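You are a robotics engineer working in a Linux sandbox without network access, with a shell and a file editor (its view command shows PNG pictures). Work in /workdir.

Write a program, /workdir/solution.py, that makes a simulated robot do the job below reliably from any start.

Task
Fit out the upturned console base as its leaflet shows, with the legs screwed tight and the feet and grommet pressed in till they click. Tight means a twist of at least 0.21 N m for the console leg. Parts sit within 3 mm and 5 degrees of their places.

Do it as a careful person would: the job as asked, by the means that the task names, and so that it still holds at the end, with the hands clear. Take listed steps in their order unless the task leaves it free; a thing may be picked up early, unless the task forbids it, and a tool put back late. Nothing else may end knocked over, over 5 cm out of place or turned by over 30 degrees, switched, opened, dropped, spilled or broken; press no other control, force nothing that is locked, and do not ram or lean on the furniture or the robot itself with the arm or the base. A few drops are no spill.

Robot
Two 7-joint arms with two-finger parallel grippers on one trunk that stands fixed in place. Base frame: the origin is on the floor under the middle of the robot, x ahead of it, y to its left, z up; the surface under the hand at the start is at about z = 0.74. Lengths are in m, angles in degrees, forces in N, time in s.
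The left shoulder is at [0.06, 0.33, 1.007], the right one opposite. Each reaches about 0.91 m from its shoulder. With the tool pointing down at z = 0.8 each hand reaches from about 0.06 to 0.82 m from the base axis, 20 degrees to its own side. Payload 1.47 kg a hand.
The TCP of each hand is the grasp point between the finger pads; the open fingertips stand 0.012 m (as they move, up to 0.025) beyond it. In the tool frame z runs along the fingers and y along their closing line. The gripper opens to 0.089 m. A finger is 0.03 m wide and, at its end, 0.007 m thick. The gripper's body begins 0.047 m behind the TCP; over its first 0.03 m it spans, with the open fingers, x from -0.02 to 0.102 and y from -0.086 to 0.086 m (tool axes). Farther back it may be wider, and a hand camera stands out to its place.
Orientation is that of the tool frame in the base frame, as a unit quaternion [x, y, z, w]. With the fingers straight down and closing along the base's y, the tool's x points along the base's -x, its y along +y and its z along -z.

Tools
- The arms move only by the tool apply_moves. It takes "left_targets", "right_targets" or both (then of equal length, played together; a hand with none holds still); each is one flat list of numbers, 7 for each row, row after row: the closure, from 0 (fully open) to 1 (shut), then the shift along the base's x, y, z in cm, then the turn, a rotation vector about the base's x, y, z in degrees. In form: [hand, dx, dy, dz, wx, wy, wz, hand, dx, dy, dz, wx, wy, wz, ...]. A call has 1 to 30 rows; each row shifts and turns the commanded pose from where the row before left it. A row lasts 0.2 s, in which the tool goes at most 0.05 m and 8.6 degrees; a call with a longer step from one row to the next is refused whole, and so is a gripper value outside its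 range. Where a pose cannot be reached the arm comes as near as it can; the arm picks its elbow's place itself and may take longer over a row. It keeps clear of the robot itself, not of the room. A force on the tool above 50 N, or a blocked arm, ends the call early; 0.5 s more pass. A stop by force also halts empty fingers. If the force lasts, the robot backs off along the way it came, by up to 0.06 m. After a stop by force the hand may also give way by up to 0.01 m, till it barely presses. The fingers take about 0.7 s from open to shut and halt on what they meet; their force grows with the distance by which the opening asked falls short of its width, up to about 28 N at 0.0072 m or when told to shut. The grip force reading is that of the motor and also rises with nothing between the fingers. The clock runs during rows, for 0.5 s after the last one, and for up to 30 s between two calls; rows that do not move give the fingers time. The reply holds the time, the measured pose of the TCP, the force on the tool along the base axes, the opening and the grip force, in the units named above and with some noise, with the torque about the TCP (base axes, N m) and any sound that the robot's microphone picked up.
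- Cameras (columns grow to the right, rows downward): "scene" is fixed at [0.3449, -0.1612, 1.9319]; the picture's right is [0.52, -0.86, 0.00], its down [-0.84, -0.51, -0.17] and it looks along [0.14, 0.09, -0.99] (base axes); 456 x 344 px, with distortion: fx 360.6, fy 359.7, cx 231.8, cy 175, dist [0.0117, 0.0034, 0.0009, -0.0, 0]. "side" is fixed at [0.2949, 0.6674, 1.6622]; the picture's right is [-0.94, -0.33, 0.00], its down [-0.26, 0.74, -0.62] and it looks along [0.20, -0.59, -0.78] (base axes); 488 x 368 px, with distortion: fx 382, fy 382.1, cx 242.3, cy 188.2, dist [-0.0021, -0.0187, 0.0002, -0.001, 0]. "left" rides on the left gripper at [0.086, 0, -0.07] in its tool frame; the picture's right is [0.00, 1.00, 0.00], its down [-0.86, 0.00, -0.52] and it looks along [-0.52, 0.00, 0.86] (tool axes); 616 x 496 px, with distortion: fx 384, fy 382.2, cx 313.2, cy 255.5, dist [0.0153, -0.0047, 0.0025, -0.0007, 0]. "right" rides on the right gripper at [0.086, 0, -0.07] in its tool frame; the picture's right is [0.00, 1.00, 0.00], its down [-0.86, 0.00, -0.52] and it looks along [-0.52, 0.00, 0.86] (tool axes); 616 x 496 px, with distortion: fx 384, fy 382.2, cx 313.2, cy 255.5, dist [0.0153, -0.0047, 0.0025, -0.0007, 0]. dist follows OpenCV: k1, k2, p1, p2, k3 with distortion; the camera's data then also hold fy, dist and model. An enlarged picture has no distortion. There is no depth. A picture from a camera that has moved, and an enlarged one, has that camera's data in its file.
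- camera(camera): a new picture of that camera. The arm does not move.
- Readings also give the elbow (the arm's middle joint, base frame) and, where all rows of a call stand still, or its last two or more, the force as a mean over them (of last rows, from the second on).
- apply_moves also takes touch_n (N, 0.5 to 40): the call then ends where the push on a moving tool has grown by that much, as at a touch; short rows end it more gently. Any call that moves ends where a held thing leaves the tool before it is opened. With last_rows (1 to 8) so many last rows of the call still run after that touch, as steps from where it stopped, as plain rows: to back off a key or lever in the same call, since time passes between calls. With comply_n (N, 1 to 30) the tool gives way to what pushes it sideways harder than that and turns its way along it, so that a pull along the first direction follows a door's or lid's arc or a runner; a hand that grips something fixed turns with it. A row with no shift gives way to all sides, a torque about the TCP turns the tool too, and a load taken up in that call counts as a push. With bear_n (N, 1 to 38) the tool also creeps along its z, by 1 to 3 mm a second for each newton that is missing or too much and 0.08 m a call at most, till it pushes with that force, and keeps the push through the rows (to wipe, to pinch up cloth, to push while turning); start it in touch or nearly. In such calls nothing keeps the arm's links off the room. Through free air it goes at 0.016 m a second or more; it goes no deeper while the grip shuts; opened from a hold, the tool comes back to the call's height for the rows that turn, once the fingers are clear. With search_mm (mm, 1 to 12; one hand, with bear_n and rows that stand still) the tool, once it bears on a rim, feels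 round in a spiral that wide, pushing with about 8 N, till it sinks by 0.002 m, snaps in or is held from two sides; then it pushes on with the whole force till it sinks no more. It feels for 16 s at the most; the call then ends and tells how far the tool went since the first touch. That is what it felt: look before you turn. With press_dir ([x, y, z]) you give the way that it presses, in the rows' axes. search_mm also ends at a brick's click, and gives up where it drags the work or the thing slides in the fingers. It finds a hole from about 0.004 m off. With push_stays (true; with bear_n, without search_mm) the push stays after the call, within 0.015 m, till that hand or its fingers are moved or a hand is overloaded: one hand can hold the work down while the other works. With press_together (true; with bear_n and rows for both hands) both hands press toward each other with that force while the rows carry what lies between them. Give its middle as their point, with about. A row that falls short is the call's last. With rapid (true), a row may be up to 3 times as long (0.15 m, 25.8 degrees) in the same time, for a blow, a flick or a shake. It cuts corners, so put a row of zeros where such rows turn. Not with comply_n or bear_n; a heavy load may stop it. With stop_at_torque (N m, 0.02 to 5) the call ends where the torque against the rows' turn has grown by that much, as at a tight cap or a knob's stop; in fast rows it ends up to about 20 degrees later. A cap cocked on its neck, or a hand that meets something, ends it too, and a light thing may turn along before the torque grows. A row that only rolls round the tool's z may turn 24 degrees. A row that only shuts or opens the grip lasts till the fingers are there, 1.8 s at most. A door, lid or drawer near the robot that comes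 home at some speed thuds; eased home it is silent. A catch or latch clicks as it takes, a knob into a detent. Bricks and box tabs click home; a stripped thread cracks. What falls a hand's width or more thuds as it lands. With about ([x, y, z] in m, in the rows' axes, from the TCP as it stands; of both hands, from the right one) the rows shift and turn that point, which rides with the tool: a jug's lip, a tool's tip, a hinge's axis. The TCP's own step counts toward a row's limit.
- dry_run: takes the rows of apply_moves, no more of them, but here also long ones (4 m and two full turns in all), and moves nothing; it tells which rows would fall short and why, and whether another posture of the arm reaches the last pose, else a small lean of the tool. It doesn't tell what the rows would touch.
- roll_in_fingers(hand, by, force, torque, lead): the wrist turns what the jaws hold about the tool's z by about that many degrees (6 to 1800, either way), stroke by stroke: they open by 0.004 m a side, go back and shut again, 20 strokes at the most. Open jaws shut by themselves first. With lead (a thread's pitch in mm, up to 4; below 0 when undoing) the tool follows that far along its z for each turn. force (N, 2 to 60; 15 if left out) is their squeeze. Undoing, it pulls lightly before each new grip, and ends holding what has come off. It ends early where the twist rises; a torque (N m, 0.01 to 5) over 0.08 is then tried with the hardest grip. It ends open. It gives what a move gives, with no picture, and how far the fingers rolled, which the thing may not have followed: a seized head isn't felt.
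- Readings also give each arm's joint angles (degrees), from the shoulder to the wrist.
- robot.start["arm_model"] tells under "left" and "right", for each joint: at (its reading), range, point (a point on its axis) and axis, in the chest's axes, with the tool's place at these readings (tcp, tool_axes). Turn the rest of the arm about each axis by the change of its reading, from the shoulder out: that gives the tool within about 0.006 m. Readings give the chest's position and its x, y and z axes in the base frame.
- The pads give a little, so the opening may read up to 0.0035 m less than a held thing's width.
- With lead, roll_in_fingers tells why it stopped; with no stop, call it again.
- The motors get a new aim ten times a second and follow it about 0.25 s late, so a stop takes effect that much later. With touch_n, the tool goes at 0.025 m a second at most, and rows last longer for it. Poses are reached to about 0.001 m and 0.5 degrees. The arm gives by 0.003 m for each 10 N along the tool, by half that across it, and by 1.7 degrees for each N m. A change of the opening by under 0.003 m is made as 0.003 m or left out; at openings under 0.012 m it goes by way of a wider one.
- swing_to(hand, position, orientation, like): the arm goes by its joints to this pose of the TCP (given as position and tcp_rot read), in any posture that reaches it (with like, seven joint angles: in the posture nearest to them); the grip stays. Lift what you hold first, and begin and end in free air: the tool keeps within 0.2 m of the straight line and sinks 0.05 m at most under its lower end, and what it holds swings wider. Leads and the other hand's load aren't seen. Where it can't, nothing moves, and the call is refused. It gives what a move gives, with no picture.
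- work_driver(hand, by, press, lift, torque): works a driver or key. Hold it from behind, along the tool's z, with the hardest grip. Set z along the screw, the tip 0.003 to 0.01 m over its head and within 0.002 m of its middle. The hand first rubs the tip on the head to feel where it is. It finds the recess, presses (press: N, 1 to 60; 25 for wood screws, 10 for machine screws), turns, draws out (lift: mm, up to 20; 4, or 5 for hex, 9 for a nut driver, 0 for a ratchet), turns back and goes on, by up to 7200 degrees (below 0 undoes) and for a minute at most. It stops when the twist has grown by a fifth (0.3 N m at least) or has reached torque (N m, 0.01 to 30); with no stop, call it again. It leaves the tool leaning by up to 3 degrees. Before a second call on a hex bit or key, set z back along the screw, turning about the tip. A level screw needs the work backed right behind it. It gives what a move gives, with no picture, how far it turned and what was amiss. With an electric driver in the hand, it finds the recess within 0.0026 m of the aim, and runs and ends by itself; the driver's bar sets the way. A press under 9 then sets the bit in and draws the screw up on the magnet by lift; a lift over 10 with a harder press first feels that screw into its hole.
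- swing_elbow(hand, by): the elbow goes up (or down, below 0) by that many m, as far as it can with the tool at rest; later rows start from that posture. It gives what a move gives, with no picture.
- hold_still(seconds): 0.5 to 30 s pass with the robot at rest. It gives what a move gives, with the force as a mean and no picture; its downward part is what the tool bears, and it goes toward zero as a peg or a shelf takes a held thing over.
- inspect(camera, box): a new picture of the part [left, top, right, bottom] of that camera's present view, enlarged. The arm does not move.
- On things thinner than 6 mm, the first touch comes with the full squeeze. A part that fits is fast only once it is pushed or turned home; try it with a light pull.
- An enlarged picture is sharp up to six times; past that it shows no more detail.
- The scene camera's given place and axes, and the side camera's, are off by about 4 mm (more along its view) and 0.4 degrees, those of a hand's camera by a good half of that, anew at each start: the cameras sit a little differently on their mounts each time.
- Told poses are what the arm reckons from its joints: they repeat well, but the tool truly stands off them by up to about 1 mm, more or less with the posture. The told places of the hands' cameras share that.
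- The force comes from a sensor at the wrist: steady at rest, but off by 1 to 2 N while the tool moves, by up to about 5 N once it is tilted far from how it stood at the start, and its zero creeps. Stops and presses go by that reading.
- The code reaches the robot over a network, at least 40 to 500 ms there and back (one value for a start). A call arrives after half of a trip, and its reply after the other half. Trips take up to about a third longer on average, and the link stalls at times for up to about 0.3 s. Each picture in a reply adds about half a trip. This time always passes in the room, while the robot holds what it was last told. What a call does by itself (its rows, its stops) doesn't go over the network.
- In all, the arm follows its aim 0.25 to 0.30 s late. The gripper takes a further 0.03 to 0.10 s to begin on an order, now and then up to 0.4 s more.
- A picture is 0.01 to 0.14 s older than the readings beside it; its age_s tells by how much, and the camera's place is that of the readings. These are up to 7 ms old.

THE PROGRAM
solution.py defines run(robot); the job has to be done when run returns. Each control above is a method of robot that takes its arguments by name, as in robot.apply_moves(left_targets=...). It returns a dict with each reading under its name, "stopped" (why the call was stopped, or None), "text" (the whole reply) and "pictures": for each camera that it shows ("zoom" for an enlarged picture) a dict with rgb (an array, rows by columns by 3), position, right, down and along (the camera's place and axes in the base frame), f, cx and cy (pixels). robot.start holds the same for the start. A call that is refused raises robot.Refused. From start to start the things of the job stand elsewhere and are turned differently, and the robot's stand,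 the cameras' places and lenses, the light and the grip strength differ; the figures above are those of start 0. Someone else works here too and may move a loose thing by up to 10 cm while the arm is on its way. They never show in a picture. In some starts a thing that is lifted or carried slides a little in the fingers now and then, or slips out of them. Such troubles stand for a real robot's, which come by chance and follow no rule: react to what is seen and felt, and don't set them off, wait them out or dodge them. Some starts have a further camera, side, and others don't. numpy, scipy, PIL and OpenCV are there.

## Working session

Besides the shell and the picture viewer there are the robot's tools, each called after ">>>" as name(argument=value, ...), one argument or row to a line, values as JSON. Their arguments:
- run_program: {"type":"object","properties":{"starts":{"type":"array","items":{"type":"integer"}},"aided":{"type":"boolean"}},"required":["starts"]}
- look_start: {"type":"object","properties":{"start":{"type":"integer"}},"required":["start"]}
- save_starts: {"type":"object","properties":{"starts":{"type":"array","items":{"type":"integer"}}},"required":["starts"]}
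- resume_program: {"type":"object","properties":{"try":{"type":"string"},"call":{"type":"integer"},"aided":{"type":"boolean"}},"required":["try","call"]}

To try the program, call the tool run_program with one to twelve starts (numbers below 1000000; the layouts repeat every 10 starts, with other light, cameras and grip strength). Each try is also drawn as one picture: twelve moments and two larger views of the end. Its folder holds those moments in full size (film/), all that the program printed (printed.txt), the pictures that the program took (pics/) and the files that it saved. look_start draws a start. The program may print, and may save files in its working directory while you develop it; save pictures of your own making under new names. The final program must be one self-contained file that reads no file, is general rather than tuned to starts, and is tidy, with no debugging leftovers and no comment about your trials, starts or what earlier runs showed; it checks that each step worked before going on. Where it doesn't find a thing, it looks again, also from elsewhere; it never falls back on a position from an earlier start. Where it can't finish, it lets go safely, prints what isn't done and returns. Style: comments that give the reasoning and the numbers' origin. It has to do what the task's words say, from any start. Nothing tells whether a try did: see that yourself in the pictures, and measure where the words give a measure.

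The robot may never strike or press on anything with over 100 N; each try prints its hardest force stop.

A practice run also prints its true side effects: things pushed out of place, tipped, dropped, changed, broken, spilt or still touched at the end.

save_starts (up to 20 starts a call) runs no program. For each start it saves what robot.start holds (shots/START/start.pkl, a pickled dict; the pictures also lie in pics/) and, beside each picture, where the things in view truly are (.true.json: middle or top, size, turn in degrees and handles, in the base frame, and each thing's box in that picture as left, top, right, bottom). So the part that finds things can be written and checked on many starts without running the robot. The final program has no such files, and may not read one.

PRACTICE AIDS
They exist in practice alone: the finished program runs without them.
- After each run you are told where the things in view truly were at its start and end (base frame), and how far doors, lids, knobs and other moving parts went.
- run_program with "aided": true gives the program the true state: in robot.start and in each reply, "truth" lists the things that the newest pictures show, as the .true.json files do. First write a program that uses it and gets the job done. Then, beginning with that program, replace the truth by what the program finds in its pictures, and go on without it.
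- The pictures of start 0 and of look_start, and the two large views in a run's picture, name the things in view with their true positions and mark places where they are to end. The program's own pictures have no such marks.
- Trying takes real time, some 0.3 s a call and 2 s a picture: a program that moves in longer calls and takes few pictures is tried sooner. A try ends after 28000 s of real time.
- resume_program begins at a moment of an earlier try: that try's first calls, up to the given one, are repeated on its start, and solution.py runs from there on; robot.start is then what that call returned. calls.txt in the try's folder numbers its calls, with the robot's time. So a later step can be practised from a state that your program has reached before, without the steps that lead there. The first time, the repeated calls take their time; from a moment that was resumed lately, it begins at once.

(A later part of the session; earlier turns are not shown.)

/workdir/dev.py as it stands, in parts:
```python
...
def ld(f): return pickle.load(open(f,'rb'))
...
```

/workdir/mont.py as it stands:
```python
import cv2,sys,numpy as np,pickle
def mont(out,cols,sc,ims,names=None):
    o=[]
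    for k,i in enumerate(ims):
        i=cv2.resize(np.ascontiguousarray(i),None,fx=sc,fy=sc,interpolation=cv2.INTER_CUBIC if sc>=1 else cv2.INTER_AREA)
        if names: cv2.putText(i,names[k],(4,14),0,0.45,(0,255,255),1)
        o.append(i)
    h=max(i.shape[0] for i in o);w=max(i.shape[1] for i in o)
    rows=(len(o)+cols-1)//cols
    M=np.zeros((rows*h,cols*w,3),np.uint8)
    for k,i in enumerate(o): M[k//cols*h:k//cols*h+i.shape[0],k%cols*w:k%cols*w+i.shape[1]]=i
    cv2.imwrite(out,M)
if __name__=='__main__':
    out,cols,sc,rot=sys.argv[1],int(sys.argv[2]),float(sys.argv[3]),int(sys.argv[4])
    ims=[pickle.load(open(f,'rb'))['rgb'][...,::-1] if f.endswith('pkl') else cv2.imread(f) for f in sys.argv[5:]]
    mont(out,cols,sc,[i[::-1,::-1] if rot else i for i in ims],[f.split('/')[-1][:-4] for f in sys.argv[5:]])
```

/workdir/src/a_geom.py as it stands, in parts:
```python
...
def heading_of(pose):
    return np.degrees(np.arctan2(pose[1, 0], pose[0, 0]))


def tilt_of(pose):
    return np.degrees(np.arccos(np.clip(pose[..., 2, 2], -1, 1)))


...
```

```bash
cd /workdir; python c6.py runs/006_start{20,21,22,23,4,25,6,27,8,29} 2>&1 | cut -c1-420; python - <<'E'
import pickle,glob
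from dev import *
for R in ['20','21','22','23','4','25','6','27','8','29']:
    b=ld(f'runs/006_start{R}/bench.pk')
    print(R,'base',b['base'][:3,3].round(3),round(heading_of(b['base']),1),' '.join(f"{k[:3]}({p[0,3]*100:.0f},{p[1,3]*100:.0f},{p[2,3]*1000-740:.0f},t{tilt_of(p):.0f})" for k,p in b['parts']))
E
```

```text
runs/006_start20 15 time 0.8 3.2 wall -0.5332
   gro 0.73 2.1mm 1d | leg 0.60 1.6mm -4d | leg 0.64 3.6mm -0d !!! | leg 0.66 2.5mm 1d | leg 0.59 2.8mm -3d | foo 0.75 2.3mm 1d | foo 0.72 2.3mm 1d | foo 0.76 2.0mm 0d | foo 0.76 3.6mm 0d !!! | pla 0.76 2.0mm 1d | pla 0.65 2.9mm 8d | pla 0.72 1.1mm 1d | pla 0.70 2.2mm 0d | pli 0.65 1.9mm 0d | pli 0.73 2.1mm 0d
runs/006_start21 15 time 0.7 3.3 wall -0.5327
   gro 0.78 1.5mm 2d | leg 0.70 2.0mm 1d | leg 0.65 0.7mm 2d | leg 0.64 2.1mm 1d | leg 0.66 2.6mm 0d | foo 0.77 1.8mm 1d | foo 0.77 1.6mm 2d | foo 0.75 1.7mm 1d | foo 0.77 2.4mm 1d | pla 0.72 1.9mm 4d | pla 0.74 2.5mm 3d | pla 0.70 2.2mm 0d | pla 0.75 2.8mm 1d | pli 0.71 0.7mm 0d | pli 0.70 1.5mm 0d
runs/006_start22 15 time 0.7 3.3 wall -0.5333
   gro 0.69 1.4mm 1d | leg 0.68 2.8mm -1d | leg 0.65 2.1mm 1d | leg 0.67 2.3mm 2d | leg 0.54 2.1mm -2d | foo 0.76 2.0mm 3d | foo 0.81 1.6mm 1d | foo 0.88 1.8mm 1d | foo 0.73 1.3mm 3d | pla 0.74 1.9mm 1d | pla 0.72 1.6mm 3d | pla 0.75 1.1mm 1d | pla 0.77 1.6mm 0d | pli 0.71 1.8mm 0d | pli 0.71 1.9mm 0d
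runs/006_start23 15 time 0.7 3.1 wall -0.5301
   gro 0.78 1.4mm 0d | leg 0.70 1.3mm 5d | leg 0.67 0.4mm 2d | leg 0.65 1.6mm 1d | leg 0.60 1.6mm 1d | foo 0.82 0.7mm 2d | foo 0.88 1.3mm 2d | foo 0.77 1.4mm 3d | foo 0.80 1.5mm 1d | pla 0.73 0.7mm 2d | pla 0.77 0.1mm 3d | pla 0.76 0.6mm 0d | pla 0.79 1.6mm 1d | pli 0.74 1.4mm 0d | pli 0.71 1.7mm 0d
runs/006_start4 15 time 0.7 4.8 wall -0.5315
   gro 0.73 1.6mm 2d | leg 0.71 1.8mm 1d | leg 0.70 1.2mm 1d | leg 0.65 1.6mm -0d | leg 0.67 1.7mm 0d | foo 0.77 1.2mm 2d | foo 0.78 1.3mm 1d | foo 0.76 0.1mm 2d | foo 0.78 1.2mm 1d | pla 0.77 0.6mm 1d | pla 0.76 1.0mm 3d | pla 0.73 2.1mm 2d | pla 0.79 1.1mm 1d | pli 0.74 1.8mm 0d | pli 0.65 1.5mm 0d
runs/006_start25 15 time 0.7 3.0 wall -0.5318
   gro 0.76 1.4mm 1d | leg 0.70 1.5mm 2d | leg 0.65 1.5mm 0d | leg 0.71 1.7mm -2d | leg 0.72 1.7mm 4d | foo 0.79 2.7mm 2d | foo 0.80 2.5mm 1d | foo 0.90 1.3mm 2d | foo 0.79 3.2mm 3d | pla 0.75 1.9mm 1d | pla 0.75 2.2mm 2d | pla 0.74 3.4mm 1d | pla 0.76 0.8mm 1d | pli 0.74 1.6mm 0d | pli 0.71 2.0mm 0d
runs/006_start6 15 time 0.7 4.1 wall -0.5331
   gro 0.78 1.0mm -0d | leg 0.65 1.3mm 2d | leg 0.67 0.9mm 0d | leg 0.67 1.7mm -1d | leg 0.66 2.6mm 1d | foo 0.80 1.1mm 0d | foo 0.80 0.8mm 3d | foo 0.80 0.1mm 1d | foo 0.77 1.6mm 2d | pla 0.74 1.0mm 0d | pla 0.76 0.9mm 1d | pla 0.78 2.1mm 1d | pla 0.75 1.7mm 1d | pli 0.76 1.2mm 1d | pli 0.73 2.0mm 0d
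runs/006_start27 15 time 1.0 3.5 wall -0.5322
   gro 0.71 1.8mm 1d | leg 0.67 0.7mm 0d | leg 0.76 1.5mm 0d | leg 0.67 0.5mm 1d | leg 0.71 2.5mm -1d | foo 0.80 1.6mm 2d | foo 0.93 1.6mm 2d | foo 0.80 2.0mm 1d | foo 0.72 0.8mm 2d | pla 0.76 1.1mm 3d | pla 0.80 0.8mm 2d | pla 0.79 1.3mm 1d | pla 0.77 0.5mm 1d | pli 0.71 1.5mm 0d | pli 0.74 2.2mm 0d
runs/006_start8 15 time 0.8 3.6 wall -0.5317
   gro 0.80 1.0mm 1d | leg 0.68 1.7mm -0d | leg 0.71 0.8mm 0d | leg 0.70 0.3mm 1d | leg 0.69 1.1mm 3d | foo 0.80 0.8mm 2d | foo 0.81 0.5mm 1d | foo 0.84 0.5mm 1d | foo 0.77 1.1mm 0d | pla 0.76 0.3mm 2d | pla 0.76 0.7mm 2d | pla 0.75 0.5mm 1d | pla 0.74 1.2mm 1d | pli 0.75 1.5mm 0d | pli 0.74 0.7mm 1d
runs/006_start29 15 time 0.7 3.3 wall -0.533
   gro 0.78 1.6mm 1d | leg 0.65 1.3mm 2d | leg 0.66 1.2mm 2d | leg 0.65 2.6mm 1d | leg 0.63 1.1mm 3d | foo 0.79 1.0mm 1d | foo 0.77 2.9mm 1d | foo 0.80 0.9mm 2d | foo 0.80 2.0mm 1d | pla 0.72 1.9mm 2d | pla 0.74 1.5mm 2d | pla 0.72 0.6mm 1d | pla 0.74 0.8mm 0d | pli 0.73 0.8mm 0d | pli 0.72 1.5mm 0d
20 base [ 0.58 -0.02  0.77] 0.4 pli(62,-48,34,t0) pli(62,44,34,t0) leg(43,-0,12,t90) leg(72,6,17,t91) leg(38,-45,15,t86) leg(81,-28,17,t87) gro(74,-36,12,t1) pla(74,16,10,t0) pla(51,-35,15,t1) pla(43,-8,9,t8) foo(32,-21,13,t1) pla(32,12,11,t1) foo(76,29,9,t0) foo(41,-20,13,t0) foo(33,4,12,t1)
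21 base [ 0.58 -0.12  0.77] 0.3 pli(62,34,34,t0) pli(62,-58,34,t0) leg(77,-14,18,t90) leg(61,25,27,t91) leg(44,1,16,t91) leg(61,-41,28,t92) gro(75,-38,15,t2) pla(76,-24,13,t0) pla(88,-39,13,t1) pla(35,20,9,t4) pla(41,-11,13,t3) foo(45,-40,12,t1) foo(38,-25,13,t1) foo(39,8,11,t2) foo(74,9,9,t1)
22 base [ 0.58 -0.12  0.77] 0.3 pli(62,-58,35,t0) pli(62,34,34,t0) leg(62,-37,26,t89) leg(72,5,14,t91) leg(75,-48,16,t92) leg(79,11,16,t88) gro(77,-31,11,t1) pla(37,30,10,t1) pla(72,21,14,t6) pla(40,-23,11,t3) pla(44,-47,10,t23) foo(59,-45,14,t1) foo(36,16,11,t3) foo(40,-6,10,t1) foo(76,-16,10,t3)
23 base [ 0.58 -0.02  0.77] -0.1 pli(62,44,34,t0) pli(62,-48,34,t0) leg(41,-33,15,t95) leg(74,-20,16,t91) leg(66,26,28,t92) leg(76,25,16,t91) gro(77,-8,12,t0) pla(40,25,11,t3) pla(35,12,10,t2) pla(45,-21,11,t24) pla(51,-35,16,t1) foo(80,-35,12,t1) foo(37,1,11,t2) foo(74,16,11,t3) foo(59,21,14,t2)
4 base [ 0.58 -0.02  0.77] 0.0 pli(62,44,35,t0) pli(62,-48,34,t0) leg(43,-24,16,t91) leg(61,23,28,t91) leg(62,-20,28,t90) leg(66,25,28,t90) gro(74,-6,12,t2) pla(35,-34,11,t1) foo(75,7,11,t2) pla(51,-35,16,t1) foo(40,-10,10,t2) foo(41,3,10,t1) foo(80,-34,11,t1) pla(46,30,11,t23) pla(45,18,10,t25)
25 base [ 0.59 -0.02  0.77] 0.1 pli(62,44,34,t0) pli(62,-48,34,t0) leg(57,-31,28,t92) leg(78,15,15,t88) leg(83,-30,16,t94) leg(76,26,16,t90) gro(73,-15,10,t1) pla(33,-19,11,t1) pla(46,-21,11,t1) pla(34,22,10,t2) pla(42,-7,8,t1) foo(82,-41,10,t3) foo(59,21,13,t2) foo(40,1,9,t2) foo(42,27,10,t1)
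6 base [0.58 0.03 0.77] 0.1 pli(53,43,30,t1) pli(62,-43,34,t0) leg(51,-18,27,t90) leg(57,23,28,t89) leg(63,-21,26,t91) leg(43,6,15,t92) gro(74,-18,12,t5) pla(82,-31,10,t1) pla(76,23,13,t1) foo(34,-30,11,t0) foo(41,-16,11,t1) pla(51,-30,15,t1) pla(45,24,12,t22) foo(74,32,10,t2) foo(37,22,10,t3)
27 base [ 0.59 -0.02  0.77] 0.1 pli(62,44,35,t0) pli(62,-48,34,t0) leg(43,-33,15,t90) leg(53,23,29,t90) leg(73,32,17,t89) leg(62,-27,28,t91) gro(76,13,10,t1) pla(44,30,11,t2) pla(42,-20,11,t3) pla(51,-25,15,t1) pla(44,3,10,t1) foo(59,31,14,t2) foo(78,-38,11,t1) foo(56,16,14,t2) foo(84,-27,11,t2)
8 base [ 0.58 -0.02  0.77] -0.1 pli(68,-43,32,t0) pli(72,42,30,t1) leg(53,26,29,t90) leg(56,-28,28,t91) leg(64,25,27,t93) leg(51,-33,26,t90) gro(80,-36,12,t1) pla(32,13,11,t2) pla(39,-15,10,t2) pla(75,-4,10,t1) pla(75,18,11,t1) foo(42,-48,11,t1) foo(34,-28,12,t2) foo(39,-0,11,t1) foo(82,25,10,t0)
29 base [ 0.58 -0.02  0.77] 0.1 pli(62,44,33,t0) pli(62,-48,35,t0) leg(41,-20,15,t92) leg(57,-27,28,t92) leg(58,28,25,t91) leg(74,-1,17,t93) gro(82,-30,12,t1) pla(76,-19,11,t0) pla(37,-37,10,t2) pla(74,10,11,t1) pla(34,5,12,t2) foo(33,-18,10,t1) foo(39,19,11,t2) foo(76,27,9,t1) foo(39,-4,13,t1)
```

```bash
cd /workdir; cut -c1-330 runs/007_start5/printed.txt | head -70
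```

```text
   TRUTH gpre {'name': 'cable grommet', 'centre': [0.731, -0.15, 0.751], 'yaw': -66.0, 'tilt': 0, 'foot_top_z': [0.74, 0.762]}
g grip t 15.2 [ 0.7305 -0.15    0.7768] F [-0.2  0.   0.3] T [ 0.   -0.04  0.  ] w 0.0407 27.9 []
g lifted t 16.8 [ 0.7301 -0.1499  0.8568] F [-0.4  0.  -0.2] T [ 0.01 -0.05  0.01] w 0.0407 27.9 []
   TRUTH gheld {'name': 'cable grommet', 'centre': [0.731, -0.15, 0.831], 'yaw': -66.0, 'tilt': 0, 'foot_top_z': [0.82, 0.842]}
   TRUTH gover {'name': 'cable grommet', 'centre': [0.587, -0.02, 0.786], 'yaw': -66.0, 'tilt': 0, 'foot_top_z': [0.775, 0.797]}
goal z 0.7949415568635495
g touch t 21.5 [ 0.5852 -0.0197  0.805 ] F [-0.2 -0.1  0.2] T [0.01 0.   0.  ] w 0.0407 28.0 ["stopped in row 6 (right hand): the force on the tool changed by as much as was asked; the commanded pose now lies on the row's line, as far along as the tool got"]
   TRUTH gtouch {'name': 'cable grommet', 'centre': [0.586, -0.02, 0.779], 'yaw': -66.0, 'tilt': 0, 'foot_top_z': [0.768, 0.79]}
g search t 39.6 [ 0.5835 -0.0208  0.7955] F [4.8 1.9 4.4] T [ 0.13 -0.14 -0.02] w 0.0407 28.4 ['the right tool went since the first touch: [-0.0016, -0.0006, 0.0005]']
   TRUTH gin {'name': 'cable grommet', 'centre': [0.584, -0.021, 0.77], 'yaw': -67.0, 'tilt': 1, 'foot_top_z': [0.758, 0.781]}
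   TRUTH gdone {'name': 'cable grommet', 'centre': [0.584, -0.021, 0.769], 'yaw': -67.0, 'tilt': 0, 'foot_top_z': [0.758, 0.78]}
   TRUTH ppre {'name': 'leg plate', 'centre': [0.418, -0.073, 0.751], 'yaw': 98.0, 'tilt': 0, 'foot_top_z': [0.74, 0.761]}
p grip t 49.4 [ 0.4183 -0.0724  0.7776] F [0.1 0.1 2.1] T [ 0.02  0.01 -0.01] w 0.0281 27.6 []
p lifted t 50.9 [ 0.4178 -0.0735  0.8573] F [-0.1 -0.1  0.1] T [0.02 0.   0.  ] w 0.0281 28.1 []
   TRUTH pheld {'name': 'leg plate', 'centre': [0.418, -0.073, 0.83], 'yaw': 98.0, 'tilt': 0, 'foot_top_z': [0.819, 0.841]}
   TRUTH pover {'name': 'leg plate', 'centre': [0.539, -0.114, 0.802], 'yaw': 90.0, 'tilt': 0, 'foot_top_z': [0.791, 0.813]}
goal z 0.8012722557505165
p touch t 55.1 [ 0.5397 -0.1133  0.8248] F [0.1 0.1 0.7] T [ 0.   -0.01  0.  ] w 0.0281 28.0 ["stopped in row 5 (right hand): the force on the tool changed by as much as was asked; the commanded pose now lies on the row's line, as far along as the tool got"]
   TRUTH ptouch {'name': 'leg plate', 'centre': [0.539, -0.114, 0.797], 'yaw': 90.0, 'tilt': 0, 'foot_top_z': [0.787, 0.808]}
p search t 62.0 [ 0.5401 -0.1155  0.8011] F [-0.1 -0.1  0.5] T [ 0.   -0.01  0.  ] w 0.0281 28.4 ['the right tool went since the first touch: [-0.0004, -0.0024, -0.0239]', 'stopped in row 5 (right hand): it sank and bears again, or is held from two sides; the commanded pose is now the measured one']
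   TRUTH pin {'name': 'leg plate', 'centre': [0.54, -0.116, 0.774], 'yaw': 90.0, 'tilt': 0, 'foot_top_z': [0.763, 0.784]}
   TRUTH pdone {'name': 'leg plate', 'centre': [0.54, -0.115, 0.773], 'yaw': 90.0, 'tilt': 0, 'foot_top_z': [0.763, 0.784]}
   TRUTH lpre {'name': 'console leg', 'centre': [0.567, -0.313, 0.768], 'yaw': -156.0, 'tilt': 90, 'foot_top_z': [0.752, 0.784]}
leg grip t 73.2 [ 0.5607 -0.3156  0.7817] F [-0.8  0.   9.1] T [0.02 0.22 0.02] w 0.032 27.7 []
   TRUTH lheld {'name': 'console leg', 'centre': [0.566, -0.313, 0.884], 'yaw': 112.0, 'tilt': 90, 'foot_top_z': [0.867, 0.9]}
(np.float64(23.881791714129058), array([[-0.4545, -0.7071,  0.5417,  0.5335],
       [-0.4545,  0.7071,  0.5417, -0.0265],
       [-0.766 ,  0.    , -0.6428,  0.8097],
       [ 0.    ,  0.    ,  0.    ,  1.    ]]))
refused it found no way there; nothing moved
   TRUTH lup {'name': 'console leg', 'centre': [0.781, 0.144, 0.756], 'yaw': 90.0, 'tilt': 90, 'foot_top_z': [0.74, 0.772]}
leg stand t 82.2 [ 0.5345 -0.0252  0.8088] F [ 0.5 -0.1  0.7] T [-0.02  0.13  0.04] w 0.032 28.1 ["stopped in row 6 (right hand): the force on the tool changed by as much as was asked; the commanded pose now lies on the row's line, as far along as the tool got"]
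   TRUTH lstood {'name': 'console leg', 'centre': [0.543, -0.017, 0.8], 'yaw': -132.0, 'tilt': 0, 'foot_top_z': [0.77, 0.83]}
   TRUTH l2pre {'name': 'console leg', 'centre': [0.543, -0.017, 0.8], 'yaw': -132.0, 'tilt': 0, 'foot_top_z': [0.77, 0.83]}
l2 grip t 94.0 [ 0.5424 -0.0167  0.8297] F [ 0.1 -0.2  0.2] T [-0.04  0.01  0.  ] w 0.032 27.8 []
l2 lifted t 95.5 [ 0.5424 -0.0171  0.9106] F [ 0.1  0.  -0.6] T [-0.01  0.02 -0.01] w 0.032 27.2 []
   TRUTH l2held {'name': 'console leg', 'centre': [0.542, -0.017, 0.881], 'yaw': -132.0, 'tilt': 0, 'foot_top_z': [0.851, 0.911]}
goal z 0.8445527267879434
leg touch t 100.9 [ 0.54   -0.1155  0.8486] F [ 0.  -0.1  0.3] T [-0.02  0.02 -0.01] w 0.032 27.6 ["stopped in row 9 (right hand): the force on the tool changed by as much as was asked; the commanded pose now lies on the row's line, as far along as the tool got"]
   TRUTH ltouch {'name': 'console leg', 'centre': [0.54, -0.115, 0.819], 'yaw': -132.0, 'tilt': 0, 'foot_top_z': [0.789, 0.849]}
leg bear t 102.8 [ 0.54   -0.1155  0.8486] F [-1.9 -0.8  3.9] T [-0.06  0.06 -0.02] w 0.032 28.2 []
   TRUTH lbear {'name': 'console leg', 'centre': [0.54, -0.115, 0.819], 'yaw': -132.0, 'tilt': 0, 'foot_top_z': [0.789, 0.849]}
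roll t 132.0 [ 0.5402 -0.1152  0.8476] F [0.  0.  0.1] T [0.   0.01 0.  ] w 0.0481 0.0 ['fingers rolled: 360.0', 'strokes: 4']
   TRUTH lroll0 {'name': 'console leg', 'centre': [0.54, -0.115, 0.818], 'yaw': -131.0, 'tilt': 0, 'foot_top_z': [0.788, 0.848]}
dict_keys(['stopped', 'text', 't', 'left_position', 'left_tcp_rot', 'left_force', 'left_mean force', 'left_ft_torque', 'left_grip_width', 'left_finger_force', 'left_joint angles', 'left_elbow', 'right_position', 'right_tcp_rot', 'right_force', 'right_mean force', 'right_ft_torque', 'right_grip_width', 'right_finger_force', 'righ
roll t 162.9 [ 0.5407 -0.1153  0.8466] F [-0.1  0.2  0.1] T [-0.02 -0.01  0.  ] w 0.0481 0.0 ['fingers rolled: 360.0', 'strokes: 4']
   TRUTH lroll1 {'name': 'console leg', 'centre': [0.54, -0.115, 0.816], 'yaw': -131.0, 'tilt': 0, 'foot_top_z': [0.786, 0.846]}
roll t 193.7 [ 0.5404 -0.1152  0.8452] F [-0.1  0.   0.1] T [-0.01  0.01  0.  ] w 0.0481 0.0 ['fingers rolled: 360.0', 'strokes: 4']
   TRUTH lroll2 {'name': 'console leg', 'centre': [0.54, -0.115, 0.815], 'yaw': -131.0, 'tilt': 0, 'foot_top_z': [0.785, 0.845]}
roll t 222.8 [ 0.5406 -0.1155  0.8439] F [-0.1  0.2  0.2] T [-0.02  0.    0.  ] w 0.0481 0.0 ['fingers rolled: 360.0', 'strokes: 4']
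   TRUTH lroll3 {'name': 'console leg', 'centre': [0.54, -0.115, 0.814], 'yaw': -130.0, 'tilt': 0, 'foot_top_z': [0.784, 0.844]}
roll t 234.8 [ 0.5403 -0.1153  0.8442] F [0.  0.3 0.2] T [-0.03  0.    0.  ] w 0.0481 0.1 ['fingers rolled: 1.0', 'strokes: 2', 'stopped: the twist at the wrist rose to the torque asked for']
   TRUTH lroll4 {'name': 'console leg', 'centre': [0.54, -0.115, 0.814], 'yaw': -132.0, 'tilt': 0, 'foot_top_z': [0.784, 0.844]}
   TRUTH ldone {'name': 'console leg', 'centre': [0.54, -0.115, 0.814], 'yaw': -132.0, 'tilt': 0, 'foot_top_z': [0.784, 0.844]}
   TRUTH fpre {'name': 'glide foot', 'centre': [0.397, 0.014, 0.751], 'yaw': -70.0, 'tilt': 0, 'foot_top_z': [0.74, 0.762]}
f grip t 243.0 [0.397  0.0135 0.7744] F [-0.2  0.   0.2] T [ 0.   -0.02  0.  ] w 0.0421 27.7 []
f lifted t 244.5 [0.397  0.0136 0.8544] F [0.  0.3 0. ] T [-0.03  0.02 -0.01] w 0.0421 28.1 []
   TRUTH fheld {'name': 'glide foot', 'centre': [0.398, 0.013, 0.831], 'yaw': -70.0, 'tilt': 0, 'foot_top_z': [0.82, 0.842]}
   TRUTH fover {'name': 'glide foot', 'centre': [0.541, -0.116, 0.86], 'yaw': -70.0, 'tilt': 0, 'foot_top_z': [0.848, 0.871]}
goal z 0.8701749476012786
f touch t 251.5 [ 0.5404 -0.1163  0.8774] F [-0.4  0.4  0.1] T [-0.03 -0.01  0.  ] w 0.0421 27.9 ["stopped in row 5 (right hand): the force on the tool changed by as much as was asked; the commanded pose now lies on the row's line, as far along as the tool got"]
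   TRUTH ftouch {'name': 'glide foot', 'centre': [0.541, -0.116, 0.854], 'yaw': -70.0, 'tilt': 0, 'foot_top_z': [0.843, 0.865]}
f search t 254.9 [ 0.5387 -0.1156  0.8685] F [-0.7  0.7  1.4] T [0.02 0.04 0.  ] w 0.0421 27.8 ['the right tool went since the first touch: [-0.0018, 0.0, -0.0088]', 'heard: snap', 'stopped in row 5 (right hand): it sank and bears again, or is held from two sides; the commanded pose is now the measured one']
   TRUTH fin {'name': 'glide foot', 'centre': [0.54, -0.115, 0.845], 'yaw': -71.0, 'tilt': 0, 'foot_top_z': [0.834, 0.856]}
   TRUTH fdone {'name': 'glide foot', 'centre': [0.54, -0.115, 0.845], 'yaw': -71.0, 'tilt': 0, 'foot_top_z': [0.834, 0.856]}
```

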